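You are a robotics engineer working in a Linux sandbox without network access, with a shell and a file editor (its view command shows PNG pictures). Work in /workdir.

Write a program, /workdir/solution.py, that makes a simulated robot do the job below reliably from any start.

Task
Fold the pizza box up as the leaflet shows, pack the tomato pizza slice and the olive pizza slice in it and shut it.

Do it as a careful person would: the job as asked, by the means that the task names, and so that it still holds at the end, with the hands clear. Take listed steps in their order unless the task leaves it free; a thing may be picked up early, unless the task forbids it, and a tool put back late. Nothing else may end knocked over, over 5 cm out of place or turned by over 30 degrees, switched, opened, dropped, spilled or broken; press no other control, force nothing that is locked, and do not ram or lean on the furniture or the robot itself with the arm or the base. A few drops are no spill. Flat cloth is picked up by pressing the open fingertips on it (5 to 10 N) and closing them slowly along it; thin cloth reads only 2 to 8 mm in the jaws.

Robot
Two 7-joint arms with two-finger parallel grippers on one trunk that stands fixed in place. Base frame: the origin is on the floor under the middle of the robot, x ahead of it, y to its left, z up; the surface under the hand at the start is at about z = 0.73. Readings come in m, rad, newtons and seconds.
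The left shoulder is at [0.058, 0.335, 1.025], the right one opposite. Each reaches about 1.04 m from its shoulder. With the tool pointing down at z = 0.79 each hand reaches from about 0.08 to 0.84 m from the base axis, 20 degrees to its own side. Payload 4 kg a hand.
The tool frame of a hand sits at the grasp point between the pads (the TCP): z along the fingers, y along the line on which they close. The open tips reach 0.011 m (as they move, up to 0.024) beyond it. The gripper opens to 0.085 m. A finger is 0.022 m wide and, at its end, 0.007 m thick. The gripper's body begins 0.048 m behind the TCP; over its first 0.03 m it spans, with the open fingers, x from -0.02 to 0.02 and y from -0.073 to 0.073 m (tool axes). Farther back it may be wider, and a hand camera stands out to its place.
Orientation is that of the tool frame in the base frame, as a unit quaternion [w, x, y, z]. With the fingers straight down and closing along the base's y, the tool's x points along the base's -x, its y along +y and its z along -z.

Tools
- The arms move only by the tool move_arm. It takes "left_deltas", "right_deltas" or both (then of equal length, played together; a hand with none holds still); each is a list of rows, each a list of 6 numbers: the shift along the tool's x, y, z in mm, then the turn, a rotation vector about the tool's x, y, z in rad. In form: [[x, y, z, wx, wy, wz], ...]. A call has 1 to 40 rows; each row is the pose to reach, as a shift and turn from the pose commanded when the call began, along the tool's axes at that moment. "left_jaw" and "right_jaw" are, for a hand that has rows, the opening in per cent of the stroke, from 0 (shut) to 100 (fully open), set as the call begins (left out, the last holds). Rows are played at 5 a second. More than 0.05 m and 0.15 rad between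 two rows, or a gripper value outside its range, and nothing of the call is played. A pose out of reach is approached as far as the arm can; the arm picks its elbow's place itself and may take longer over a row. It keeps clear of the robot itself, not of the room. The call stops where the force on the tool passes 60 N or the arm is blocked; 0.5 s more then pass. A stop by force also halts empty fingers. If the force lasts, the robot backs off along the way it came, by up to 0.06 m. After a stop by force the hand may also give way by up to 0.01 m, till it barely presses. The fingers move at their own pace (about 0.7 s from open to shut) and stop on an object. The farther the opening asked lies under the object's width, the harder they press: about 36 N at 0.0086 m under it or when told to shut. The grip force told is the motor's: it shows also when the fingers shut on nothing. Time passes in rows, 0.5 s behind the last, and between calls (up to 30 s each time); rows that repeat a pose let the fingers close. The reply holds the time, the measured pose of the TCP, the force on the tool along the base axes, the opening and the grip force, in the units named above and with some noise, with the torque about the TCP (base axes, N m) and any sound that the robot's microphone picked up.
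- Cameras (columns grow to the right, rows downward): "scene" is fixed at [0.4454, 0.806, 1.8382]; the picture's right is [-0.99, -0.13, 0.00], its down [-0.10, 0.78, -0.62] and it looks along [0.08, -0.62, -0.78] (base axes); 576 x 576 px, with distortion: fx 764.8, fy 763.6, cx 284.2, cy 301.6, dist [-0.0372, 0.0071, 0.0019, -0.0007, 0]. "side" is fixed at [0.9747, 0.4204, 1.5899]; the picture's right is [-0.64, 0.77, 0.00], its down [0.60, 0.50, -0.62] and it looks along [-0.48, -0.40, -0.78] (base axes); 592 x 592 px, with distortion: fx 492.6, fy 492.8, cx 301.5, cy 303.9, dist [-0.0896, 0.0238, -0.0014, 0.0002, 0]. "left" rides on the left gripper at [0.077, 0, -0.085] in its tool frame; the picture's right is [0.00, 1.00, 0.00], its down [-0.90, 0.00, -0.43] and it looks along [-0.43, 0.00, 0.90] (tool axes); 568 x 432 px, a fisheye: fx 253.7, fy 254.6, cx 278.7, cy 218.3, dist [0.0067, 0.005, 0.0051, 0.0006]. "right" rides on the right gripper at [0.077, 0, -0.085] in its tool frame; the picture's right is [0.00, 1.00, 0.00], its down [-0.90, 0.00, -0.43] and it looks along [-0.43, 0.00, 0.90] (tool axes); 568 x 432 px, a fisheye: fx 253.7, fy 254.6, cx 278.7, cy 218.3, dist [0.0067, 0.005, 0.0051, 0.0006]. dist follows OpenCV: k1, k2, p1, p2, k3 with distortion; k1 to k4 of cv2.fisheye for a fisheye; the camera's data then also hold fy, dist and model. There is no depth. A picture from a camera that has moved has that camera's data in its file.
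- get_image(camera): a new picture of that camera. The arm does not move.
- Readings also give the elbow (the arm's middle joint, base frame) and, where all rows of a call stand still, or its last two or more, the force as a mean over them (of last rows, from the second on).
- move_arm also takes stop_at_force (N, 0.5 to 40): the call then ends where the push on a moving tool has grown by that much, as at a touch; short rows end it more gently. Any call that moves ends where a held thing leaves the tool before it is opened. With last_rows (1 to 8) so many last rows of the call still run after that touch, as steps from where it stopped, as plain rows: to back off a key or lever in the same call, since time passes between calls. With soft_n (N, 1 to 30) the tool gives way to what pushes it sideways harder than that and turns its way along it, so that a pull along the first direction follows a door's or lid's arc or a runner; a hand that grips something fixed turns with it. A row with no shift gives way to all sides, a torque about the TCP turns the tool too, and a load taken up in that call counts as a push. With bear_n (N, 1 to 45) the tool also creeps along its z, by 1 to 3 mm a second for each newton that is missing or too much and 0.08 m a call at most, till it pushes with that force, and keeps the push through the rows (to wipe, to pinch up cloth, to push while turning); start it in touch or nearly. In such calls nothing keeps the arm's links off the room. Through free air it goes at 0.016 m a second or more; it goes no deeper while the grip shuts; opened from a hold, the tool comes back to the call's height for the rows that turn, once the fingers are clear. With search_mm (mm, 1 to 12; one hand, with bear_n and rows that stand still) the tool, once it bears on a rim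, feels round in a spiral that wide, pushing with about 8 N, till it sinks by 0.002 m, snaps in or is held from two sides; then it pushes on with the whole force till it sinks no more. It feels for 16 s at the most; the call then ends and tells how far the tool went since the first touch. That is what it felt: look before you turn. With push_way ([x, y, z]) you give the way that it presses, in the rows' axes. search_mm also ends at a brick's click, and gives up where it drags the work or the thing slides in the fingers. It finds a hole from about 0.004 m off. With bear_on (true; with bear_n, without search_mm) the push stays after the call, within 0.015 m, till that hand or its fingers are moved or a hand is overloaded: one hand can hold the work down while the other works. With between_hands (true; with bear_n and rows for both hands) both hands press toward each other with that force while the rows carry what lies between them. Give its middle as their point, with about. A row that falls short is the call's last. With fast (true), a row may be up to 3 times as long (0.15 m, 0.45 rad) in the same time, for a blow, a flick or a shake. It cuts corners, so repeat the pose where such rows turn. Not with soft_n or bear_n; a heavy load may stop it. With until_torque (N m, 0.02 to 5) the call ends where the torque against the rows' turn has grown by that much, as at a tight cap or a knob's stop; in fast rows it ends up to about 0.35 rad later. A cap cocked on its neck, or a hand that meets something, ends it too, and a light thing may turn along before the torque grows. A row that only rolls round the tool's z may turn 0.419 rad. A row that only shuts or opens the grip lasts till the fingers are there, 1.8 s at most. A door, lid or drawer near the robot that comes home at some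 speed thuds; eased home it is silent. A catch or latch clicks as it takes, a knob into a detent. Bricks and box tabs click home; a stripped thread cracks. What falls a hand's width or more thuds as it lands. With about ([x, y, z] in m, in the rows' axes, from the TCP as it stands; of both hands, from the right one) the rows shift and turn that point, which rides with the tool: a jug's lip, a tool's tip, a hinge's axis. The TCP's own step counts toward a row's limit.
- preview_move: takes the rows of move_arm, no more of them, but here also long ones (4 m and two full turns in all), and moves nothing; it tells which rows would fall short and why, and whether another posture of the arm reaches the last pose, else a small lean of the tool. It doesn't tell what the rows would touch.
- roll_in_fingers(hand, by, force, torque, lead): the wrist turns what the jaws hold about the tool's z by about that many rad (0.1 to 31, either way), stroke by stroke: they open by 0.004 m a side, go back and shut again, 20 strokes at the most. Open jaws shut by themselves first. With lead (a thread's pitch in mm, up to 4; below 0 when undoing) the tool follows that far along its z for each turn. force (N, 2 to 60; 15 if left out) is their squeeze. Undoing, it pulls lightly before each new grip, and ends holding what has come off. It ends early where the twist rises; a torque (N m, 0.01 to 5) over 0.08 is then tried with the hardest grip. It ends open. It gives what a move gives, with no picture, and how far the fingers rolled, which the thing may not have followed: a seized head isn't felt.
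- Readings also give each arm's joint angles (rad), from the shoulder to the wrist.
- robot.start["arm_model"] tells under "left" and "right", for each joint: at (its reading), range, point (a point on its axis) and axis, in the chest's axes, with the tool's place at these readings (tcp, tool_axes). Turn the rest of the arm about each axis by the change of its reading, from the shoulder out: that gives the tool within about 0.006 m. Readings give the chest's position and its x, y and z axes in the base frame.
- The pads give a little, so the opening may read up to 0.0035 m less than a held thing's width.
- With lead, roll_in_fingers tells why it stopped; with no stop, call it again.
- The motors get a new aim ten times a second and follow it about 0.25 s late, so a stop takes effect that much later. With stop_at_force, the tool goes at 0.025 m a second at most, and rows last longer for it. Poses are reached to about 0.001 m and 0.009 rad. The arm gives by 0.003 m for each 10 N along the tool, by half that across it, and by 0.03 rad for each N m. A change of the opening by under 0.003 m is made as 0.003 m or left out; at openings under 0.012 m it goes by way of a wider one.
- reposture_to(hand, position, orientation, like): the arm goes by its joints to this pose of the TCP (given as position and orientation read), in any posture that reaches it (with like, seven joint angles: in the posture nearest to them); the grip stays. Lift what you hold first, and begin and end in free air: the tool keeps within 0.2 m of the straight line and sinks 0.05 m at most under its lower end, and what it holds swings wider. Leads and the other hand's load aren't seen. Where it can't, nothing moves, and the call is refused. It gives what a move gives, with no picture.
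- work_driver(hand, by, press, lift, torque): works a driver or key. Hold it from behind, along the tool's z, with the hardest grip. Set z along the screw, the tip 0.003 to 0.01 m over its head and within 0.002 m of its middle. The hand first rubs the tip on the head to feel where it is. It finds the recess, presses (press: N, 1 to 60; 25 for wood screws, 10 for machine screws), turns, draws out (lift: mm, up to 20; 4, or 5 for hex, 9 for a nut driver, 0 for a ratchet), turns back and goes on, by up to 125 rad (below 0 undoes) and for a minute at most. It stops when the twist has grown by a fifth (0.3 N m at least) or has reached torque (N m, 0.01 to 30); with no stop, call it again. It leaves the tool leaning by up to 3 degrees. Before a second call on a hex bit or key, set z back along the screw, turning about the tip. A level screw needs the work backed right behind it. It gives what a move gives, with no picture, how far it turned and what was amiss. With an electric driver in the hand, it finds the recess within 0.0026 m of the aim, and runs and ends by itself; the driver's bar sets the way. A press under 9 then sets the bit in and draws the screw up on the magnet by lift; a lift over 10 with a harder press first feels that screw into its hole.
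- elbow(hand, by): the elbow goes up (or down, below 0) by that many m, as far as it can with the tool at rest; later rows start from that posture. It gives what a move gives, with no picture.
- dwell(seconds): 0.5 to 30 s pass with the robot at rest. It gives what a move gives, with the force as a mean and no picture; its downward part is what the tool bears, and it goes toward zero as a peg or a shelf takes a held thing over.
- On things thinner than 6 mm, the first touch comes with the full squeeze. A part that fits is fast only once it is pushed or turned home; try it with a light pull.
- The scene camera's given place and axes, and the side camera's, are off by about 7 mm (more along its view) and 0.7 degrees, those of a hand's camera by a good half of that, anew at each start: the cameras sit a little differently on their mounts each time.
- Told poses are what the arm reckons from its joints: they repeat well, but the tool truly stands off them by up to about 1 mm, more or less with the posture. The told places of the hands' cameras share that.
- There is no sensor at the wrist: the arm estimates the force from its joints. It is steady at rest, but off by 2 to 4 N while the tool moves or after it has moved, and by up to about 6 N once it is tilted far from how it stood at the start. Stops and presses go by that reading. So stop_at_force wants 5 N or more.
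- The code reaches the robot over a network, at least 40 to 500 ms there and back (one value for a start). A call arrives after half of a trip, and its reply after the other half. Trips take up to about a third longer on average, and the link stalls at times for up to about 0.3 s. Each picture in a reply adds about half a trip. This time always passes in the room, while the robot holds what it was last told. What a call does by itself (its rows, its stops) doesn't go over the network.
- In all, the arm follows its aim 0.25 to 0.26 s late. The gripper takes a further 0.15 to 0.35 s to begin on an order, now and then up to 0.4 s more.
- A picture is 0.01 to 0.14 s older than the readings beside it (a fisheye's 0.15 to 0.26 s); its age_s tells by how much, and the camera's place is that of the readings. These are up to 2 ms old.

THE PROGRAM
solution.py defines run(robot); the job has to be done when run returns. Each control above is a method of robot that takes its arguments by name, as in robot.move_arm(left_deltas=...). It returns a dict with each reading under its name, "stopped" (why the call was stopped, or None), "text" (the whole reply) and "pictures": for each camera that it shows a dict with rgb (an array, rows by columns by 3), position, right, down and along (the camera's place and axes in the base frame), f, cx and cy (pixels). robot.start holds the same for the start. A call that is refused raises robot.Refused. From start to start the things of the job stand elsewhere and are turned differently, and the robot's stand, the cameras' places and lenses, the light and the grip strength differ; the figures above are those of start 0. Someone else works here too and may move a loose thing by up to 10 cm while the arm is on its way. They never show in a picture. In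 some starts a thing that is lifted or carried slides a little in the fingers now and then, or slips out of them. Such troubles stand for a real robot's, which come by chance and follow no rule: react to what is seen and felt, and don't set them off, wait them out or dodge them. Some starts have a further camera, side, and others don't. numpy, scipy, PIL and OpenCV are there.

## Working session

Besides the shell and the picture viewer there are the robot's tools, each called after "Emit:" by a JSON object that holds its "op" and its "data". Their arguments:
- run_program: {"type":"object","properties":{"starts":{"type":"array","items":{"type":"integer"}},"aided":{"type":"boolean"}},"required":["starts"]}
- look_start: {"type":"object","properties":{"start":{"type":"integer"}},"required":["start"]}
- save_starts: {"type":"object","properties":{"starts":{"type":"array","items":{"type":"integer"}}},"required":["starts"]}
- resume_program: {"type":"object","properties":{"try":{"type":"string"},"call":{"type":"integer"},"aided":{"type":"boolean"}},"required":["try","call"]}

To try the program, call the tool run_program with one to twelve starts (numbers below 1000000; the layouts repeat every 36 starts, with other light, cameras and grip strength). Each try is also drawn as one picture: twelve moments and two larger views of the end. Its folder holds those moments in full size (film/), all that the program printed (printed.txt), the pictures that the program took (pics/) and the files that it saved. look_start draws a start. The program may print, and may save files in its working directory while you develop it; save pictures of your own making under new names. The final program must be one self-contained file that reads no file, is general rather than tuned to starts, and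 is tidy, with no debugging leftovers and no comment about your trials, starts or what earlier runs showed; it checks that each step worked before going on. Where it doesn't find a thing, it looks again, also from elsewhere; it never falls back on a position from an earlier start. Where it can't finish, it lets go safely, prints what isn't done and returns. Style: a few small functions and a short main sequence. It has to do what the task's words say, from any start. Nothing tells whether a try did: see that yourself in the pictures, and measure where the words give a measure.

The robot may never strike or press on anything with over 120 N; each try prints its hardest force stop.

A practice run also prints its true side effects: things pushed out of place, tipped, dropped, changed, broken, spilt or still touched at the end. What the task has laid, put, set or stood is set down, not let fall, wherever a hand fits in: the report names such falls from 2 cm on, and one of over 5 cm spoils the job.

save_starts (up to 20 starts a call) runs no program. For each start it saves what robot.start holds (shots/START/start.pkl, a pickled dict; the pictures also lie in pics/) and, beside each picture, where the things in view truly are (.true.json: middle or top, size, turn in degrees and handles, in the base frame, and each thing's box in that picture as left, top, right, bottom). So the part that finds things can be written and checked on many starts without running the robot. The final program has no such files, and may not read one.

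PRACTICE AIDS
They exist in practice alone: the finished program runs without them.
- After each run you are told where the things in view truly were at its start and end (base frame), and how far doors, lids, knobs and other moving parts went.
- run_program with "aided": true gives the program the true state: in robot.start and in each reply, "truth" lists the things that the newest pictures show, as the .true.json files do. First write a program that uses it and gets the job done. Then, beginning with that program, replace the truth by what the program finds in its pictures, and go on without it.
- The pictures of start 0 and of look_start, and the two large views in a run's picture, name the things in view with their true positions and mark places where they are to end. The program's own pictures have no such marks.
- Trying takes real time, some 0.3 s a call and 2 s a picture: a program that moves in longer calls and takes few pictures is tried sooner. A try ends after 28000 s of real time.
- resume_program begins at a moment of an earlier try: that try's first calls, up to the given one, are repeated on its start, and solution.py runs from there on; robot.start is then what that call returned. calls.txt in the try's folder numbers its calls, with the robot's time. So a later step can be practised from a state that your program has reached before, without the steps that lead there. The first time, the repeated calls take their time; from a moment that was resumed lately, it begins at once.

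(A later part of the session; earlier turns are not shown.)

```bash
cd /workdir && sed -n 420,800p solution.py
```

```text
        self.clicks += sum(line.count("click") for line in self.reading["text"].split("\n") if "heard" in line)

    def felt(self, hand):
        pose = shift(1000 * np.array(self.reading[f"{hand}_position"]))
        pose[:3, :3] = Rotation.from_quat(np.roll(self.reading[f"{hand}_orientation"], -1)).as_matrix()
        return pose

    def gap(self, hand):
        return 1000 * self.reading[f"{hand}_gripper_width"]

    def rows(self, paths, speed, spin):
        rows, last = [], self.aim
        for poses in zip(*(np.reshape(path, (-1, 4, 4)) for path in paths.values())):
            steps = {hand: np.linalg.inv(last[hand]) @ pose for hand, pose in zip(paths, poses)}
            seconds = max(max(np.linalg.norm(step[:3, 3]) / speed, np.linalg.norm(turn_of(step)) / spin)
                          for step in steps.values())
            count = max(1, int(np.ceil(5 * seconds)))
            rows += [{hand: last[hand] @ shift(step[:3, 3] * k / count) @ turn(turn_of(step) * k / count)
                      for hand, step in steps.items()} for k in range(1, count + 1)]
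            last = rows[-1]
        return rows

    def play(self, rows, gap, options):
        for hand in rows[0]:
            steps = [np.linalg.inv(self.aim[hand]) @ row[hand] for row in rows]
            options[f"{hand}_deltas"] = [[*step[:3, 3], *np.radians(turn_of(step))] for step in steps]
            if gap is not None:
                options[f"{hand}_jaw"] = gap / 0.85
        self.call("move_arm", **options)
        return self.reading["stopped"]

    def move(self, paths, speed=200, spin=38, gap=None, rest=0, pushing=False, **options):
        """Follow a pose or a list of poses with each hand named in `paths`, or up to a touch that is asked for.

        A hand that is `pushing` may lag behind its aim. One that is free and ends off its aim
        shows that the robot's own aim has shifted, as it does in bearing down."""
        rows = self.rows(paths, speed, spin)
        rows += rows[-1:] * rest
        while rows:
            batch, rows = rows[:40], rows[40:]
            stopped, gap = self.play(batch, gap, dict(options)), None
            for hand, pose in batch[-1].items():
                miss = self.felt(hand)[:3, 3] - pose[:3, 3]
                short = f"{hand} hand out of reach" in self.reading["text"] and np.linalg.norm(miss) > 4
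                self.aim[hand] = self.felt(hand) if stopped or short else \
                    shift(miss * (abs(miss) > 2) * (not pushing)) @ pose
                stopped = stopped or short and f"the {hand} hand cannot reach"
            if stopped and "left the tool" in stopped:
                row = re.search(r"row (\d+)", stopped)
                rest_of_path = batch[int(row[1]) - 1 if row else -1:] + rows
                rows = self.rows({hand: [row[hand] for row in rest_of_path] for hand in paths}, 200, 40)
            elif stopped and "stop_at_force" in options and "cannot reach" not in stopped:
                return
            elif stopped:
                raise Trouble(stopped)

    def travel(self, goals, **options):
        """Go through free air, turning each wrist the way that its joint allows."""
        for last_try in (False, True):
            paths = {}
            for hand, goal in goals.items():
                ends = [np.r_[pose[:3, 3], lean_and_azimuth(hand, pose)] for pose in (self.aim[hand], goal)]
                paths[hand] = [shift(v[:3]) @ turn(v[3:6]) @ turn(v[6] * Z) @ turn(180 * X)
                               for v in np.linspace(*ends, 4)[1:]]
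            try:
                return self.move(paths, **options)
            except Trouble as trouble:
                if last_try or "cannot reach" not in str(trouble):
                    raise
            for hand in goals:
                if abs(self.reading[f"{hand}_joint angles"][0]) > 2.9:
                    self.unwind(hand)

    def lift(self, hands, height=120, speed=200):
        self.move({hand: raised(hand, self.aim[hand], height) for hand in hands}, speed)

    def grip(self, hand, gap, rest=4):
        self.move({hand: self.aim[hand]}, gap=gap, rest=rest, pushing=True)

    def grip_slice(self, hand):
        """The jaws move by whole mm and squeeze hard if they end short, so ask for just under a whole number."""
        self.grip(hand, 58)
        self.grip(hand, self.gap(hand) - 8.85, 6)

    def holds_slice(self, hand):
        return 40 < self.gap(hand) < 57 and self.reading[f"{hand}_grasp_force"] > 0.3

    def let_go(self):
        """Open the jaws that hold something; a slice is set down first."""
        for hand in HANDS:
            if self.holds_slice(hand):
                down = shift((TABLE + 26 - self.aim[hand][2, 3]) * Z) @ self.aim[hand]
                self.move({hand: down}, 25, pushing=True, stop_at_force=8)
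            if self.gap(hand) > 0.8:
                self.grip(hand, min(self.gap(hand) + 20, 85))

    def wait(self, seconds):
        self.call("dwell", seconds=seconds)

    def bear(self, hand, newtons=30):
        """Press straight down, and keep pressing until the hand is moved."""
        self.move({hand: self.aim[hand]}, rest=4, pushing=True,
                  bear_n=newtons, bear_on=True, push_way=list(-self.aim[hand][2, :3]))

    def reposture(self, hand, pose, like):
        quaternion = np.roll(Rotation.from_matrix(pose[:3, :3]).as_quat(), 1)
        self.call("reposture_to", hand=hand, position=list(pose[:3, 3] / 1000),
                  orientation=list(quaternion), like=list(like))
        self.aim[hand] = self.felt(hand)

    def unwind(self, hand):
        """Moving to and fro winds the shoulder's joints toward their ends; bring the elbow back over the arm."""
        self.lift([hand], 180, 100)
        self.reposture(hand, self.aim[hand], [*ELBOW_UP[:6], self.reading[f"{hand}_joint angles"][6]])


# ---------------------------------------------------------------- what is known of the table

class Job:
    """The arms, the cameras and what has been seen of the box."""

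    def __init__(self, robot):
        self.robot, self.arms = robot, Arms(robot)
        self.mounts, self.whites = dict.fromkeys(HANDS, np.zeros(6)), {}
        self.place, self.goal, self.angles = IN_FRONT, None, dict.fromkeys(PANELS, 0)
        self.edge, self.slices, self.clearance = None, [], 200

    @property
    def box(self):
        return on_table(*self.place)

    @property
    def board(self):
        """The y at which the board under the slices begins."""
        return min(apply(on_table(*piece.place), SLICE)[:, 1].min() for piece in self.slices) - 22

    def at(self, tip, camera=180, lean=0, gap=0):
        """A finger's pose, given in the box frame."""
        return self.box @ finger(tip, camera, lean, gap)

    def view(self, hand):
        picture = self.robot.get_image(camera=hand)["pictures"][hand]
        if hand not in self.whites:
            self.whites[hand] = table_tint(picture)
        return View(hand, picture, self.mounts[hand], self.whites[hand])

    def locate(self, views, hinges=()):
        """The box's place, its angles and how many points of its rim are seen; a new place has to fit much better."""
        best = (self.place, self.angles, -20)
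        found = search_box(views, self.place, self.angles, self.place[2] + np.arange(-40, 41, 4))
        for place, reaches in ((self.place, (9, 7, 6)), (found, (24, 16, 10, 6))):
            angles = search_angles(views, place, self.angles, hinges)
            place, angles, _, misses = fit_box(views, place, angles, reaches)
            if (misses < 2).sum() > 1.1 * best[2] + 12:
                best = (place, angles, (misses < 2).sum())
        return best

    def see(self, hands, hinges=()):
        """Find the box and the angles of these hinges from where the hands are."""
        place, angles, seen = self.locate([self.view(hand) for hand in hands], hinges)
        if seen < 50 * len(hands):
            raise Trouble("the box is not seen")
        self.place = place
        self.angles.update({name: angles[name] for name in hinges})

    def look(self, hinges=()):
        """Clear the box with both hands and see it from above; if that fails, from higher up and farther apart."""
        for height, asides in ((self.clearance, (100, -200)), (340, (160, -240))):
            with suppress(Trouble):
                self.arms.lift(HANDS, height - 90)
                self.arms.travel({hand: overhead(hand, self.place[:2] + (-30, aside), height)
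                                  for hand, aside in zip(HANDS, asides)}, gap=0)
                return self.see(HANDS, hinges)
        raise Trouble("the box is not seen")

    def hold(self, holder, spot, lean, worker, hover, camera=180):
        """Press the card down at `spot` with one hand and bring the other to the pose `hover`, from where it looks."""
        above, on = (self.at((*spot, z), camera, lean) for z in (80, 1 + 7 * abs(sin(lean))))
        self.arms.travel({holder: above, worker: hover}, gap=0)
        self.confirm(worker)
        self.arms.move({holder: on}, 100, pushing=True)
        self.arms.bear(holder)

    def finds_moved(self, hand):
        """Whether this hand sees the box away from its known place, which is then renewed."""
        place, _, seen = self.locate([self.view(hand)])
        moved = seen > 35 and np.any(abs(place - self.place) > (14, 14, 4))
        self.place = place if moved else self.place
        return moved

    def confirm(self, hand):
        if self.finds_moved(hand):
            raise Trouble("the box has moved")

    def stretch(self, spot):
        """The lean toward its own side that the left hand needs to reach this spot of the box."""
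        x, y, _ = apply(self.box, (*spot, 0)) - SHOULDERS["left"]
        return -np.degrees(np.arcsin(np.clip((-y - np.sqrt(max(REACH ** 2 - x ** 2, 0))) / HAND, 0, 0.7)))


def survey_from(job, ahead, aside):
    """See the flat blank with the cameras turned both ways, which also tells how they sit on the hands."""
    views = []
    for camera in (180, 0):
        x, likes = (470, [job.robot.start[f"{hand}_joint angles"] for hand in HANDS]) if camera else \
            (job.place[0] - 20, [ELBOW_UP] * 2)
        for hand, y, like in zip(HANDS, (130, -250), likes):
            job.arms.reposture(hand, finger((x + ahead, y + aside, TABLE + 320), camera), like)
        views += [job.view(hand) for hand in HANDS]
        job.place = search_box(views[-2:], job.place, {}, range(0, 360, 4))
    place, _, mounts, misses = fit_box(views, job.place, {}, mounts=True)
    if len(misses) < 300 or np.mean(misses < 1.5) < 0.85:
        raise Trouble("the views of the blank do not agree")
    job.place, job.mounts, job.edge = place, mounts, table_edge(views, place[1])
    job.slices = max((find_slices(view, (480, 100), 360) for view in views[::2]), key=len)
    if len(job.slices) < 2:
        raise Trouble("the slices are not both seen")


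def survey(job):
    """Find the blank, the table's edge and the slices; if need be, from other places."""
    job.arms.move({hand: shift(40 * Z) @ job.arms.aim[hand] for hand in HANDS}, gap=0)
    for offset in ((0, 0), (40, 80), (-40, -50), (0, 140)):
        try:
            return survey_from(job, *offset)
        except Trouble as trouble:
            print(f"looking round: {trouble}")
    raise Trouble("the things on the table are not found")


# ---------------------------------------------------------------- moving the box

def in_place(job, slack=1):
    off = job.place - job.goal
    return np.all(abs(np.r_[off[:2], wrap(off[2])]) / slack < (9, 14, 4))


def drag(job, goal):
    """Slide the flat blank under two fingers so that its middle nears `goal`; the fingers slip, so go farther."""
    middle = apply(job.box, 85 * Y)
    way = 1.2 * np.r_[goal[:2] - middle[:2], wrap(goal[2] - job.place[2])]
    way /= max(1, np.linalg.norm(way[:2]) / 170, abs(way[2]) / 45)
    spread = min(205, 100 / max(abs(sin(job.place[2])), 0.1))

    def fingers(share, z):
        moved = shift(middle + share * np.r_[way[:2], 0]) @ turn(share * way[2] * Z)
        return {hand: finger(apply(moved, (0, side * spread, z)), 0, 12 * side) for hand, side in zip(HANDS, (1, -1))}
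    job.arms.travel(fingers(0, 60), gap=0)
    job.arms.move(fingers(0, 10), 120)
    job.arms.move(fingers(0, -5), 40, pushing=True)
    stroke = [fingers(share, -5) for share in np.linspace(0.2, 1, 5)]
    job.arms.move({hand: [poses[hand] for poses in stroke] for hand in HANDS}, 50, pushing=True)


def board_on_blank(job):
    """The pose of the board, x along the gap between its slices, if it lies on the blank."""
    if len(job.slices) == 2:
        first, second = (piece.place for piece in job.slices)
        across = second - first
        board = on_table(*(first + second)[:2] / 2, wrap(np.degrees(np.arctan2(-across[0], across[1])), 215, 180))
        places = grid(board[:2, 3], 150, 3)
        under = paint([apply(board, np.sign(SLICE) * 88)[:, :2]], places)
        card = paint([corners[:, :2] for corners in folded(job.box, {})], places)
        if 75 < np.linalg.norm(across[:2]) < 100 and (under * card).any():
            return board


def pull_from_under(job, board):
    """Hold the board down between its slices, at the end farther from the blank, and draw the blank away."""
    middle = apply(job.box, 85 * Y)
    end = 50 * np.sign((board[:3, 3] - middle) @ board[:3, 0])

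    def fingers(on_board, on_card, away=0):
        return {"left": board @ finger((end, 0, on_board), 0), "right": finger(middle + (0, -away, on_card), 0, -12)}
    job.arms.travel(fingers(80, 60), gap=0)
    job.arms.move(fingers(30, 12), 100)
    job.arms.move(fingers(10, -7), 30, pushing=True)
    job.arms.move(fingers(10, -7, 120), 40, pushing=True)


def lay_out(job):
    """Bring the blank square in front of the robot, clear of the table's edge and of the board."""
    job.goal = np.array([max(job.edge + 175, 355), min(job.board - 260, -50), 180])
    for _ in range(14):
        if in_place(job):
            return
        if (board := board_on_blank(job)) is not None:
            pull_from_under(job, board)
        elif abs(wrap(job.place[2] - 180)) < 50:
            drag(job, job.goal - (0, 85, 0))
        else:
            room = np.array([job.edge + 205, job.goal[1] - 200, 180])
            there = np.linalg.norm(apply(job.box, 85 * Y)[:2] - room[:2]) < 60
            drag(job, room if there else np.r_[room[:2], job.place[2]])
        job.look()
    raise Trouble("the blank does not slide into place")


def beside_board(job, margin):
    """The tray's place next to the board, `margin` from the table's edge."""
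    return np.array([max(job.edge, 195) + margin, min(job.board - 135, -10), 180])


def carry(job, goal):
    """Slide the tray by its front wall."""
    arms, job.goal = job.arms, goal
    for _ in range(3):
        if in_place(job):
            return
        arms.travel({"left": job.at((0, -92.3, 100), gap=40)}, gap=40)
        job.confirm("right")
        arms.move({"left": job.at((0, -92.3, 20), gap=40)}, 100)
        arms.move({"left": job.at((0, -92.3, 20), gap=6)}, gap=0, rest=6, pushing=True)
        if 4 < arms.gap("left") < 9:
            job.place = goal
            arms.move({"left": job.at((0, -92.3, 20), gap=6)}, 80, 17, pushing=True)
        arms.grip("left", 30)
        job.look()
    raise Trouble("the tray does not slide into place")


def bring_back(job):
    """Slide the box back to its place if it has been moved far."""
    if job.goal is None or in_place(job, 3):
        return
    if job.angles["front wall"] < 20:
        lay_out(job)
    elif job.angles["front wall"] >= 80 and job.angles["back wall"] < 25:
        carry(job, job.goal)


# ---------------------------------------------------------------- folding

class Flap:
    """An upright finger that works on a flap; its inner tip goes to places (outward, up) from the hinge."""

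    def __init__(self, job, hand, hinge, outward, length, camera):
        self.job, self.hand, self.hinge, self.outward = job, hand, np.array([*hinge, 0.0]), outward
        self.length, self.camera, self.push = length, camera, 9
        self.lean = job.stretch(hinge) if hand == "left" and outward[0] else 0

    def pose(self, out, up):
        tip = self.hinge + (out + 11) * self.outward + (up - 7 * sin(self.lean)) * Z
        return self.job.at(tip, self.camera, self.lean)

    def go(self, places, speed=50):
        """Returns by how much the card holds the finger back at the last place."""
        arms, path = self.job.arms, [self.pose(*place) for place in places]
        arms.move({self.hand: path}, speed, pushing=True)
        return (arms.felt(self.hand) - path[-1])[:3, 3] @ self.job.box[:3, :3] @ self.outward

    def seat(self, up):
        """Set the finger on the table and aim it `push` mm into the flap's edge, wherever that is felt."""
        self.go([(self.length + 7, up), (self.length + 7, 6)], 100)
        places = [(self.length + 7, -3)]
        for _ in range(3):
            off = self.go(places + [(self.length - self.push, -3)], 40) - self.push
            if not 1.3 < abs(off) < 6.5:
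                return
            self.hinge, places = self.hinge + off * self.outward, []

    def rise(self, *angles):
        return self.go([(self.length * cos(a) - self.push, 0.95 * self.length * sin(a) - 0.5) for a in angles])

    def loosen(self):
        """Take the flat flap's edge up by friction, and seat the finger at it anew."""
        for self.push in (9, 9, 10.5, 12):
            self.seat(25)
            if self.rise(1, 2, 3.5, 5, 7.5, 10, 13, 16, 19, 22) > 3:
                return self.seat(20)
        raise Trouble("the edge does not come up")

    def fold(self, angle, top):
        """Take the flap from its present angle over to `top`, since it springs back by some 60 degrees."""
        if angle < 20:
            self.loosen()
            if self.rise(2, 4, 7, 11, 15, 19, 23) < 3:
                raise Trouble("the edge has slipped")
        else:
            self.go([(self.length + 7, 60), (self.length + 7, 4)], 100)
            self.rise(11, 17, 23)
```

```bash
cd /workdir && sed -n 800,1160p solution.py
```

```text
            self.rise(11, 17, 23)
        self.rise(28, 34, 40)
        radius = 0.8 * self.length
        arc = [(radius * cos(a) + sin(a), 0.75 + radius * sin(a) - cos(a)) for a in np.linspace(110, top, 4)]
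        self.go([(1, 0.61 * self.length), *arc])
        self.job.arms.wait(10)
        self.go([*arc[-2::-1], (20, radius), (24, 75)], 60)


def fold_side(job, side):
    worker, holder, s = ("left", "right", 1) if side == "near" else ("right", "left", -1)
    flap = Flap(job, worker, (91 * s, -40), s * X, 51.5, 90 + 90 * s)
    job.hold(holder, (-25 * s, -40 + 30 * s), 45 * s, worker, flap.pose(58, 110), flap.camera)
    flap.fold(job.angles[f"{side} side"], 154)
    job.angles.update({f"{side} back ear": -12, f"{side} front ear": -12})


def fold_ear(job, side, end):
    """Sweep an ear round to the inside. The finger must not lean over it, or its lower corner digs into the creases."""
    s, t = 1 if side == "near" else -1, 1 if end == "back" else -1
    path = np.array([(128, 134), (75, 134), (48, 120), (42, 90), (48, 66), (63.5, 56.5), (40, 58), (14, 58)]) * (s, t)
    lean = min(job.stretch(spot) for spot in path)
    if t < 0:
        worker, holding = "left", ("right", (0, 50), 30)
    elif s > 0 and not lean:
        worker, holding = "left", ("right", (-30, 195), 30)
    else:
        worker, holding, lean = "right", ("left", (0, -55), -35), 40 * (s > 0)
    poses = [job.at((*spot, 16), lean=lean) for spot in path]
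    job.hold(*holding, worker, shift(85 * Z) @ poses[0])
    job.arms.move({worker: poses[0]}, 80)
    job.arms.move({worker: poses[1:6]}, 50, pushing=True)
    job.arms.wait(8)
    job.arms.move({worker: poses[6:]}, 50, pushing=True)


def straighten_sides(job):
    """Sweeping the ears has pushed the sides outward; push them upright again."""
    for s in (1, -1):
        places = ((125, 100), (125, 30), (101, 30), (125, 30), (125, 100))
        poses = [job.at((s * x, -50, z), lean=job.stretch((s * 125, -50))) for x, z in places]
        job.arms.move({"left": poses[:2]})
        job.arms.move({"left": poses[2:3] * 3}, 40, pushing=True)
        job.arms.move({"left": poses[3:]})


def raise_front(job):
    """Bend the front's three panels up by their edge, take them anew from lower down, stand the wall against
    the ears and crease its top."""
    inner, flat = Flap(job, "left", (0, -149), -Y, 53.5, 90), not job.angles["inner wall"]
    job.hold("right", (0, 50), 30, "left", job.at((125, -50, 110)))
    straighten_sides(job)
    job.arms.travel({"left": inner.pose(60, 120)})
    if flat:
        inner.loosen()
    front = Flap(job, "left", inner.hinge[:2] + (0, 54.4), -Y, 107.9, 90)
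    job.angles.update({"front wall": 10, "wall top": 15, "inner wall": 8})
    if flat:
        front.rise(1, 2, 3.5, 5.5, 7.5, 10, 13, 16, 20, 24, 28, 33, 38, 44)
        job.arms.wait(3)
    front.go([(116, 85), (116, 2)], 100)
    front.go([(98, 2), (92, 17), (84, 34), (70, 52), (57, 62), (42, 71), (25, 78), (3, 81), (-15, 78)])
    front.go([(25, 80), (105, 85), (105, 22)], 100)
    front.go([(40, 25), (20, 33), (3, 40), (3, 62), (-10, 63), (-22, 61), (-36, 55), (-36, 42)])
    job.arms.wait(8)
    front.go([(-39, 52), (-38, 63), (-22, 76), (3, 81), (75, 80), (80, 120)], 70)
    job.angles.update({"front wall": 50, "wall top": 58})


def press_tabs(job):
    """Roll the inner wall over the ears between open jaws, hold its foot at the slots and press the tabs home."""
    arms = job.arms

    def jaws(out, up, lean=0, gap=32):
        """The outer finger's tip lies `out` before the front wall's hinge."""
        return job.at((-55, FRONT_HINGE - out + gap / 2 * cos(lean), up + gap / 2 * sin(lean)), lean=-lean, gap=gap)
    job.hold("right", (0, 50), 30, "left", jaws(110, 110, 50), camera=0)
    arc = [jaws(80 * cos(a) + 28, 80 * sin(a) - 33, 50) for a in (45, 55, 65, 75, 85, 97, 107)]
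    arms.move({"left": [jaws(105, 26, 50), arc[0]]}, 100, gap=32)
    arms.move({"left": arc}, 40, pushing=True)
    for p in ((3, 43, 35), (3, 43, 20), (2.5, 42, 0), (2.5, 30), (2, 18), (2, 6)):
        arms.move({"left": jaws(*p)}, 30, 15, pushing=True)
    arms.move({"left": jaws(2, 6, 0, 18)}, 10, gap=18, rest=2, pushing=True)
    arms.move({"left": jaws(0.75, 8, 0, 6)}, 10, gap=0, rest=6, pushing=True)
    arms.lift(["right"], 85)
    arms.move({"right": [job.at((60, -92, z), 0, 18) for z in (85, 58)]}, 100)
    arms.bear("right", 45)
    arms.grip("left", 8, 8)
    arms.wait(2)
    arms.lift(["right"], 75)
    arms.move({"right": job.at((60, 0, 120), 0, 18)})
    arms.grip("left", 85)
    arms.move({"left": jaws(22, 25, 0, 85)}, 100)


def lock_front(job):
    """The front is locked when it stands and its tabs have clicked since it was last seen open."""
    if job.angles["front wall"] < 80 or not job.arms.clicks:
        job.arms.clicks = 0
        press_tabs(job)
    if not job.arms.clicks:
        raise Trouble("the tabs have not clicked")
    job.angles.update({"wall top": 90, "inner wall": 90})


def fold_flap(job, top):
    flap = Flap(job, "right", (0, FLAP_HINGE), Y, 44.5, 270)
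    job.hold("left", (0, 195), -45, "right", flap.pose(52, 110))
    flap.fold(job.angles["flap"], top)


def lid_arc(angle):
    """Where the flap's hinge is when back wall and lid swing up together."""
    return BACK_HINGE * Y + (FLAP_HINGE - BACK_HINGE) * (cos(angle) * Y + sin(angle) * Z)


def pinch(job, hand, pose):
    job.arms.move({hand: pose}, 10, gap=0, rest=6, pushing=True)
    if not 0.8 < job.arms.gap(hand) < 4:
        raise Trouble("the flap is not in the jaws")


def raise_back(job):
    """Stand the back wall and lid up by the flap, then lay them back to fold the wings against the table."""
    arms = job.arms
    carry(job, beside_board(job, 165))
    if job.angles["flap"] < 60:
        fold_flap(job, 140)
        job.look(["flap"])
    job.hold("left", (0, -5), -25, "right", job.at(lid_arc(0) + 100 * Z, gap=56))
    swing = [job.at(lid_arc(a) + 10 * Z, gap=1.5) for a in (0, 5, 10, 20, 30, 40, 50, 60, 70, 80, 88)]
    arms.grip("right", 56)
    arms.move({"right": swing[0]}, 100)
    pinch(job, "right", swing[0])
    arms.move({"right": swing + swing[-1:] * 8}, 100, pushing=True)
    held = arms.gap("right") > 0.8
    if held:
        arms.move({"right": swing[::-1]}, 100, pushing=True)
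    arms.grip("right", 85)
    job.angles.update({"back wall": 2, "lid": -1, "flap": 40})
    if not held:
        raise Trouble("the lid has slipped")


def fold_wing(job, side):
    carry(job, beside_board(job, 165 if side == "near" else 115))
    worker, holder, spot, lean, s = ("left", "right", (-25, 280), 40, 1) if side == "near" else \
        ("right", "left", (0, 210), -45, -1)
    flap = Flap(job, worker, (87.3 * s, 225 if side == "near" else 245), s * X, 43.7, 180)
    job.hold(holder, spot, lean, worker, flap.pose(51, 110))
    flap.fold(job.angles[f"{side} wing"], 160)


# ---------------------------------------------------------------- packing and shutting

SLOTS = (51, -22)


def corners_in_box(job, piece):
    return apply(np.linalg.inv(job.box) @ on_table(*piece.place), SLICE)[:, :2]


def in_tray(job, piece):
    return np.all(abs(corners_in_box(job, piece)) < (87, 92))


def slices_seen(job, spot, half, height=190, yaw=0):
    """The slices within `half` of a spot of the table, seen from above by the left hand."""
    job.arms.lift(["left"], 100)
    job.arms.travel({"left": overhead("left", apply(on_table(*spot, yaw), -55 * X)[:2], height, yaw)}, gap=0)
    return find_slices(job.view("left"), spot, half)


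def next_slice(job, count):
    """The reddest of the `count` slices outside the tray, looked for on the board and around it."""
    x, y = job.place[:2]
    best = []
    for spot in (np.mean([piece.place[:2] for piece in job.slices], axis=0), (x + 20, y + 130),
                 (x + 190, job.board + 170), (x + 20, job.board + 220), (x + 150, y)):
        best = max(best, [piece for piece in slices_seen(job, spot, 170) if not in_tray(job, piece)], key=len)
        if len(best) >= count:
            break
    if not best:
        raise Trouble("no slice is seen outside the tray")
    return max(best, key=lambda piece: piece.redness)


def along(piece):
    """The slice's direction, of its two, that the left wrist turns to."""
    return wrap(piece.place[2], 215, 180)


def apart(piece, other):
    return np.linalg.norm((piece.place - other.place)[:2])


def seen_closely(job, piece):
    """The slice as seen from close by; the hand follows it if it has been moved."""
    for _ in range(3):
        aimed, seen = piece, slices_seen(job, piece.place[:2], 130, 110, along(piece))
        if not seen:
            raise Trouble("the slice is not seen")
        piece = min(seen, key=lambda other: apart(other, aimed) + 300 * abs(other.redness - aimed.redness))
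        if apart(piece, aimed) < 15:
            break
    return piece


def pick(job, piece):
    """Feel for what the slice lies on and take it gently by its sides."""
    arms = job.arms

    def over(z, gap):
        return on_table(*piece.place[:2], along(piece)) @ finger((0, 0, z), 0, gap=gap)
    arms.travel({"left": over(100, 70)}, gap=70)
    arms.move({"left": over(36, 70)}, 100)
    arms.move({"left": over(-3, 70)}, 20, stop_at_force=7)
    floor = (arms.felt("left") - over(0, 70))[2, 3]
    if floor > 19:
        raise Trouble("a finger has met the slice")
    arms.move({"left": over(floor + 3, 50)}, 40)
    arms.grip_slice("left")
    arms.lift(["left"], 70, 70)


def put(job, y):
    """Set the slice down in the tray. Jaws that feel empty stay higher, in case it has slipped and lies there."""
    arms = job.arms
    for _ in range(3):
        arms.travel({"left": job.at((0, y, 68), gap=50)}, speed=120)
        if not job.finds_moved("right"):
            break
    lowest = 5 if arms.holds_slice("left") else 21
    arms.move({"left": job.at((0, y, lowest), gap=50)}, 25, pushing=True, stop_at_force=8)
    arms.grip("left", 58)
    arms.lift(["left"], 80, 100)


def pack(job):
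    """Put the slices in the tray until both are seen lying there; one that blocks both slots is laid anew."""
    for _ in range(7):
        packed = [piece for piece in slices_seen(job, job.place[:2], 75) if in_tray(job, piece)]
        job.arms.unwind("left")
        if len(packed) == 2:
            return
        taken = np.ravel([corners_in_box(job, piece)[:, 1] for piece in packed])
        free = [slot for slot in SLOTS if np.all(taken < slot - 34) or np.all(taken > slot + 34)]
        pick(job, seen_closely(job, next_slice(job, 2 - len(packed)) if free else packed[0]))
        put(job, (free or SLOTS)[0])
    raise Trouble("a slice is not in the tray")


def astride(job, y, z, lean):
    """The right hand's open jaws behind the box: the lower tip lies at (y, z), the upper one bears on the lid."""
    return job.at((0, y - 40 * cos(lean), z + 40 * sin(lean)), lean=lean, gap=80)


def lift_lid(job):
    """Swing the lid half way up by its flap with the left hand. The flap turns into line with the jaws at the
    latest when its foot leaves the table."""
    carry(job, job.goal)
    arms, nearer = job.arms, 45 * (job.stretch((0, FLAP_HINGE)) < -35)

    def on_flap(angle, slope=None):
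        """The jaws on the flap, which stands at `slope` or else in line with them."""
        tilt = max(100 + 0.6 * angle, 90 - job.stretch((nearer, FLAP_HINGE - 15)))
        tip = lid_arc(angle) + nearer * X + 21 * (cos(slope or tilt) * Y + sin(slope or tilt) * Z)
        return job.at(tip, lean=90 - tilt, gap=1.5)
    taking = on_flap(0, job.angles["flap"])
    arms.travel({"right": job.at((0, 410, 220), lean=12)})
    arms.travel({"left": taking @ shift(-85 * Z)}, gap=52)
    job.confirm("right")
    arms.move({"left": taking}, 60, pushing=True)
    arms.grip("left", 0, 8)
    pinch(job, "left", shift(8 * Z) @ taking)
    arms.move({"left": [on_flap(a) for a in (5, 10, 20, 30, 40, 48, 55)]}, 100, pushing=True)
    if arms.gap("left") < 0.8:
        raise Trouble("the lid has slipped")


def back_lid(job):
    """Bring the right hand in behind the raised lid, which the left one lifts first if it lies flat."""
    arms, lying = job.arms, job.angles["back wall"] < 25
    if lying:
        lift_lid(job)
    arms.travel({"right": astride(job, 345, 90, 30)}, gap=80)
    arms.move({"right": [astride(job, *step) for step in ((290, 45, 48), (235, 24, 62), (209, 22, 62))]},
              120, pushing=True)
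    if lying:
        arms.grip("left", 50, 3)
        arms.move({"left": arms.aim["left"] @ shift(-62 * Z)})


def shut(job):
    """Fold the lid over against a finger at the front, tuck the flap in and press the lid home."""
    arms, job.clearance = job.arms, 320
    back_lid(job)
    arms.travel({"left": job.at((0, -150, 190), lean=-55)}, gap=0)
    arms.move({"left": [job.at((0, y, 38), lean=-60) for y in (-185, -99)]}, 100, pushing=True)
    folding = ((150, 34, 62), (110, 40, 62), (95.6, 42, 58), (95.6, 42, 42), (95.6, 42, 27))
    arms.move({"right": [astride(job, *step) for step in folding]}, 50, 20, pushing=True)
    tucking = [job.at((0, y, z), lean=-70) for y, z in ((-130, 45), (-130, 112), (-105, 92), (-93, 82), (-79, 76),
                                                       (-86.5, 63), (-125, 72))]
    arms.move({"left": tucking[:2]}, 100, pushing=True)
    arms.move({"left": tucking[2:5]}, 35, pushing=True)
    arms.move({"left": tucking[5], "right": astride(job, 95.6, 42, 17)}, 10, 7, pushing=True)
    arms.move({"left": tucking[6]}, 60, pushing=True)
    arms.move({"right": astride(job, 95.6, 42, 7.5)}, 20, 7, pushing=True)
    arms.wait(5)
    arms.move({"right": [astride(job, 99, 45, 8), astride(job, 100, 100, 8)]}, 40)
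    job.angles.update({"back wall": 90, "lid": 90, "flap": 88})


# ---------------------------------------------------------------- the job

Step = namedtuple("Step", "name action wanted")
STEPS = [
    Step("laying out the blank", lay_out, {}),
    *(Step(f"the {side} side", partial(fold_side, side=side), {f"{side} side": 72}) for side in ("near", "far")),
    *(Step(f"the {side} {end} ear", partial(fold_ear, side=side, end=end), {f"{side} {end} ear": 62})
      for side, end in (("near", "front"), ("far", "front"), ("near", "back"), ("far", "back"))),
    Step("the front wall", raise_front, {"front wall": 28}),
    Step("the inner wall", lock_front, {"front wall": 80}),
    Step("the back wall", raise_back, {"flap": 0}),
    Step("the front's lock", lock_front, {"front wall": 80}),  # raising the back wall may spring it open
    *(Step(f"the {side} wing", partial(fold_wing, side=side), {f"{side} wing": 82}) for side in ("near", "far")),
    Step("the flap", partial(fold_flap, top=118), {"flap": 55}),
    Step("packing the slices", pack, {}),
    Step("shutting the lid", shut, {"lid": 84, "back wall": 75}),
]


def attempt(job, step):
    """Do a step and look whether its hinges stand as wanted; four tries."""
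    for _ in range(4):
        try:
            bring_back(job)
            step.action(job)
            worked = True
        except Trouble as trouble:
            print(f"{step.name}: {trouble}")
            job.arms.let_go()
            worked = False
        job.look(step.wanted)
        if worked and all(job.angles[name] >= least for name, least in step.wanted.items()):
            return
    raise Trouble(f"{step.name} did not work")


def run(robot):
    job, left_to_do = Job(robot), list(STEPS)
    try:
        survey(job)
        for step in STEPS:
            attempt(job, step)
            left_to_do.remove(step)
    except Trouble as trouble:
        print(f"Stopped: {trouble}. Not done: {', '.join(step.name for step in left_to_do)}.")
        with suppress(Trouble):
            job.arms.let_go()
            job.arms.lift(HANDS, 250)
```

Emit:
{"op": "run_program", "data": {"starts": [1065,1066,1067,1069,1070,1071,1073,1074,1075,1076,1077,1079]}}

```text
start 1065: the program ran to its end; ended at 713 s after 353 calls; force stops 0; side effects: none; picture: runs/101_start1065/film.png
truly, at the start (base frame, m): pizza box middle [0.476, -0.28, 0.731], turned 179.0 degrees; tomato pizza slice middle [0.6, 0.172, 0.75], turned -17.0 degrees; pizza box inside top [0.476, -0.281, 0.732], turned 179.0 degrees; olive pizza slice middle [0.578, 0.088, 0.75], turned -12.0 degrees; serving board middle [0.589, 0.13, 0.736], turned -105.0 degrees; pizza box front wall middle [0.477, -0.159, 0.731], turned to -0.0 degrees (shut 90.0, open 0.0); pizza box wall top middle [0.478, -0.131, 0.731], turned to -0.0 degrees (shut 90.0, open 0.0); pizza box left side middle [0.593, -0.281, 0.731], turned to 0.0 degrees (shut 90.0, open 0.0); pizza box right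 side middle [0.359, -0.279, 0.731], turned to 0.0 degrees (shut 90.0, open 0.0); pizza box left front ear middle [0.594, -0.16, 0.731], turned to -0.0 degrees (shut 90.0, open 0.0); pizza box inner wall middle [0.478, -0.103, 0.731], turned to -0.0 degrees (shut 90.0, open 0.0); pizza box right front ear middle [0.361, -0.157, 0.731], turned to -0.0 degrees (shut 90.0, open 0.0); pizza box back wall middle [0.474, -0.401, 0.731], turned to -0.0 degrees (shut 90.0, open 0.0); pizza box left back ear middle [0.591, -0.401, 0.731], turned to 0.0 degrees (shut 90.0, open 0.0); bottle pump middle [0.651, 0.42, 0.796], turned 0.0 degrees; pizza box right back ear middle [0.358, -0.399, 0.731], turned to 0.0 degrees (shut 90.0, open 0.0)
truly, at the end (base frame, m): pizza box middle [0.439, -0.108, 0.731], turned 179.0 degrees; tomato pizza slice middle [0.442, -0.161, 0.74], turned 0.0 degrees; pizza box inside top [0.439, -0.11, 0.732], turned 179.0 degrees; olive pizza slice middle [0.444, -0.086, 0.74], turned 1.0 degrees; pizza box wall top middle [0.44, -0.016, 0.783], turned to 94.5 degrees (shut 90.0, open 0.0); pizza box lid middle [0.439, -0.114, 0.781], turned to 93.3 degrees (shut 90.0, open 0.0); pizza box lid flap middle [0.44, -0.022, 0.758], turned to 86.6 degrees (shut 90.0, open 0.0); pizza box front wall middle [0.44, -0.013, 0.757], turned to 89.5 degrees (shut 90.0, open 0.0); pizza box inner wall middle [0.44, -0.019, 0.757], turned to 84.7 degrees (shut 90.0, open 0.0); pizza box right front ear middle [0.378, -0.015, 0.757], turned to 89.6 degrees (shut 90.0, open 0.0); pizza box left front ear middle [0.502, -0.017, 0.757], turned to 89.6 degrees (shut 90.0, open 0.0); pizza box back wall middle [0.438, -0.204, 0.757], turned to 87.8 degrees (shut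 90.0, open 0.0); pizza box right lid wing middle [0.352, -0.109, 0.76], turned to 91.5 degrees (shut 90.0, open 0.0); pizza box right back ear middle [0.375, -0.2, 0.757], turned to 89.5 degrees (shut 90.0, open 0.0); pizza box right side middle [0.348, -0.107, 0.757], turned to 90.0 degrees (shut 90.0, open 0.0); pizza box left back ear middle [0.501, -0.201, 0.757], turned to 89.5 degrees (shut 90.0, open 0.0)
truly, parts that move: pizza box front wall turns from 90 (shut) to 0 (open) degrees: -0 at the start, -0.1 to 90.8 on the way, 89.5 at the end; pizza box wall top turns from 90 (shut) to 0 (open) degrees: -0 at the start, -0 to 99.3 on the way, 94.5 at the end; pizza box left side turns from 90 (shut) to 0 (open) degrees: 0 at the start, 0 to 148.7 on the way, 89.7 at the end; pizza box right side turns from 90 (shut) to 0 (open) degrees: 0 at the start, 0 to 148.6 on the way, 90 at the end; pizza box left front ear turns from 90 (shut) to 0 (open) degrees: -0 at the start, -26.9 to 155.7 on the way, 89.6 at the end; pizza box inner wall turns from 90 (shut) to 0 (open) degrees: -0 at the start, -0 to 105.4 on the way, 84.7 at the end; pizza box right front ear turns from 90 (shut) to 0 (open) degrees: -0 at the start, -26.8 to 165.5 on the way, 89.6 at the end; pizza box back wall turns from 90 (shut) to 0 (open) degrees: -0 at the start, -3 to 90.5 on the way, 87.8 at the end

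start 1066: the program ran to its end; ended at 887 s after 357 calls; force stops 0; side effects: none; picture: runs/101_start1066/film.png
truly, at the start (base frame, m): pizza box middle [0.333, -0.035, 0.731], turned 179.0 degrees; tomato pizza slice middle [0.335, 0.295, 0.751], turned 18.0 degrees; pizza box inside top [0.333, -0.036, 0.732], turned 179.0 degrees; olive pizza slice middle [0.364, 0.214, 0.752], turned 23.0 degrees; pizza box leaflet middle [0.681, -0.051, 0.863], turned -78.0 degrees; pizza box left side middle [0.45, -0.038, 0.731], turned to -0.0 degrees (shut 90.0, open 0.0); pizza box left back ear middle [0.447, -0.158, 0.731], turned to 0.0 degrees (shut 90.0, open 0.0); bottle pump middle [0.501, 0.57, 0.796], turned 0.0 degrees; pizza box left front ear middle [0.452, 0.084, 0.731], turned to -0.0 degrees (shut 90.0, open 0.0); pizza box left lid wing middle [0.436, -0.279, 0.731], turned to -0.0 degrees (shut 90.0, open 0.0); pizza box back wall middle [0.33, -0.156, 0.731], turned to 0.0 degrees (shut 90.0, open 0.0); palm brush middle [0.58, 0.575, 0.774], turned 90.0 degrees; serving board middle [0.349, 0.254, 0.737], turned -70.0 degrees; pizza box front wall middle [0.336, 0.086, 0.731], turned to 0.0 degrees (shut 90.0, open 0.0); pizza box lid middle [0.327, -0.273, 0.731], turned to -0.0 degrees (shut 90.0, open 0.0); pizza box wall top middle [0.336, 0.114, 0.731], turned to -0.1 degrees (shut 90.0, open 0.0)
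truly, at the end (base frame, m): pizza box middle [0.31, -0.008, 0.731], turned 180.0 degrees; tomato pizza slice middle [0.313, -0.061, 0.74], turned 0.0 degrees; pizza box inside top [0.31, -0.009, 0.732], turned 180.0 degrees; olive pizza slice middle [0.315, 0.021, 0.74], turned 0.0 degrees; pizza box wall top middle [0.31, 0.085, 0.783], turned to 94.2 degrees (shut 90.0, open 0.0); pizza box lid middle [0.31, -0.013, 0.785], turned to 90.9 degrees (shut 90.0, open 0.0); pizza box lid flap middle [0.31, 0.079, 0.765], turned to 88.8 degrees (shut 90.0, open 0.0); pizza box front wall middle [0.31, 0.087, 0.757], turned to 89.5 degrees (shut 90.0, open 0.0); pizza box inner wall middle [0.31, 0.082, 0.757], turned to 85.0 degrees (shut 90.0, open 0.0); pizza box right front ear middle [0.248, 0.085, 0.757], turned to 89.6 degrees (shut 90.0, open 0.0); pizza box left front ear middle [0.372, 0.085, 0.757], turned to 89.6 degrees (shut 90.0, open 0.0); pizza box right lid wing middle [0.224, -0.008, 0.764], turned to 92.8 degrees (shut 90.0, open 0.0); pizza box back wall middle [0.31, -0.103, 0.757], turned to 87.9 degrees (shut 90.0, open 0.0); pizza box right back ear middle [0.246, -0.098, 0.757], turned to 92.5 degrees (shut 90.0, open 0.0); pizza box right side middle [0.219, -0.007, 0.757], turned to 89.7 degrees (shut 90.0, open 0.0); pizza box left lid wing middle [0.396, -0.009, 0.764], turned to 93.6 degrees (shut 90.0, open 0.0)
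truly, parts that move: pizza box left side turns from 90 (shut) to 0 (open) degrees: -0 at the start, -0 to 149.2 on the way, 89.7 at the end; pizza box left back ear turns from 90 (shut) to 0 (open) degrees: 0 at the start, -27.7 to 157.3 on the way, 92.1 at the end; pizza box left front ear turns from 90 (shut) to 0 (open) degrees: -0 at the start, -27.7 to 156.4 on the way, 89.6 at the end; pizza box left lid wing turns from 90 (shut) to 0 (open) degrees: -0 at the start, -0 to 157.6 on the way, 93.6 at the end; pizza box back wall turns from 90 (shut) to 0 (open) degrees: 0 at the start, -3.7 to 90.5 on the way, 87.9 at the end; pizza box front wall turns from 90 (shut) to 0 (open) degrees: 0 at the start, -0.1 to 90.9 on the way, 89.5 at the end; pizza box lid turns from 90 (shut) to 0 (open) degrees: -0 at the start, -4.3 to 90.9 on the way, 90.9 at the end; pizza box wall top turns from 90 (shut) to 0 (open) degrees: -0.1 at the start, -0.1 to 98 on the way, 94.2 at the end

start 1067: the program ran to its end; ended at 815 s after 352 calls; force stops 0; side effects: none; picture: runs/101_start1067/film.png
truly, at the start (base frame, m): pizza box middle [0.405, -0.162, 0.731], turned 168.0 degrees; tomato pizza slice middle [0.456, 0.181, 0.75], turned 118.0 degrees; pizza box inside top [0.405, -0.163, 0.732], turned 168.0 degrees; olive pizza slice middle [0.53, 0.225, 0.75], turned 123.0 degrees; serving board middle [0.493, 0.203, 0.736], turned 30.0 degrees; pizza box left side middle [0.52, -0.186, 0.731], turned to 0.0 degrees (shut 90.0, open 0.0); pizza box left back ear middle [0.496, -0.303, 0.731], turned to 0.0 degrees (shut 90.0, open 0.0); pizza box left front ear middle [0.544, -0.067, 0.731], turned to -0.0 degrees (shut 90.0, open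 0.0); pizza box back wall middle [0.381, -0.281, 0.731], turned to -0.0 degrees (shut 90.0, open 0.0); pizza box front wall middle [0.429, -0.044, 0.731], turned to -0.0 degrees (shut 90.0, open 0.0); pizza box inner wall middle [0.441, 0.011, 0.731], turned to -0.0 degrees (shut 90.0, open 0.0); pizza box wall top middle [0.435, -0.016, 0.731], turned to -0.0 degrees (shut 90.0, open 0.0); pizza box leaflet middle [0.76, -0.056, 0.863], turned -99.0 degrees; pizza box right side middle [0.291, -0.139, 0.731], turned to 0.0 degrees (shut 90.0, open 0.0); pizza box left lid wing middle [0.463, -0.421, 0.731], turned to 0.0 degrees (shut 90.0, open 0.0); pizza box lid middle [0.358, -0.395, 0.731], turned to 0.0 degrees (shut 90.0, open 0.0)
truly, at the end (base frame, m): pizza box middle [0.34, -0.044, 0.731], turned 180.0 degrees; tomato pizza slice middle [0.345, -0.098, 0.74], turned -180.0 degrees; pizza box inside top [0.34, -0.045, 0.732], turned 180.0 degrees; olive pizza slice middle [0.344, -0.025, 0.74], turned -180.0 degrees; pizza box wall top middle [0.34, 0.049, 0.783], turned to 93.5 degrees (shut 90.0, open 0.0); pizza box lid middle [0.34, -0.049, 0.782], turned to 93.0 degrees (shut 90.0, open 0.0); pizza box lid flap middle [0.34, 0.042, 0.758], turned to 86.8 degrees (shut 90.0, open 0.0); pizza box front wall middle [0.34, 0.051, 0.757], turned to 89.5 degrees (shut 90.0, open 0.0); pizza box inner wall middle [0.34, 0.046, 0.757], turned to 85.7 degrees (shut 90.0, open 0.0); pizza box right front ear middle [0.279, 0.049, 0.756], turned to 89.6 degrees (shut 90.0, open 0.0); pizza box left front ear middle [0.402, 0.049, 0.757], turned to 89.6 degrees (shut 90.0, open 0.0); pizza box right lid wing middle [0.254, -0.046, 0.761], turned to 93.3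 degrees (shut 90.0, open 0.0); pizza box back wall middle [0.34, -0.139, 0.757], turned to 87.7 degrees (shut 90.0, open 0.0); pizza box right side middle [0.25, -0.044, 0.757], turned to 90.8 degrees (shut 90.0, open 0.0); pizza box right back ear middle [0.277, -0.136, 0.756], turned to 89.5 degrees (shut 90.0, open 0.0); pizza box left back ear middle [0.403, -0.136, 0.757], turned to 89.5 degrees (shut 90.0, open 0.0)
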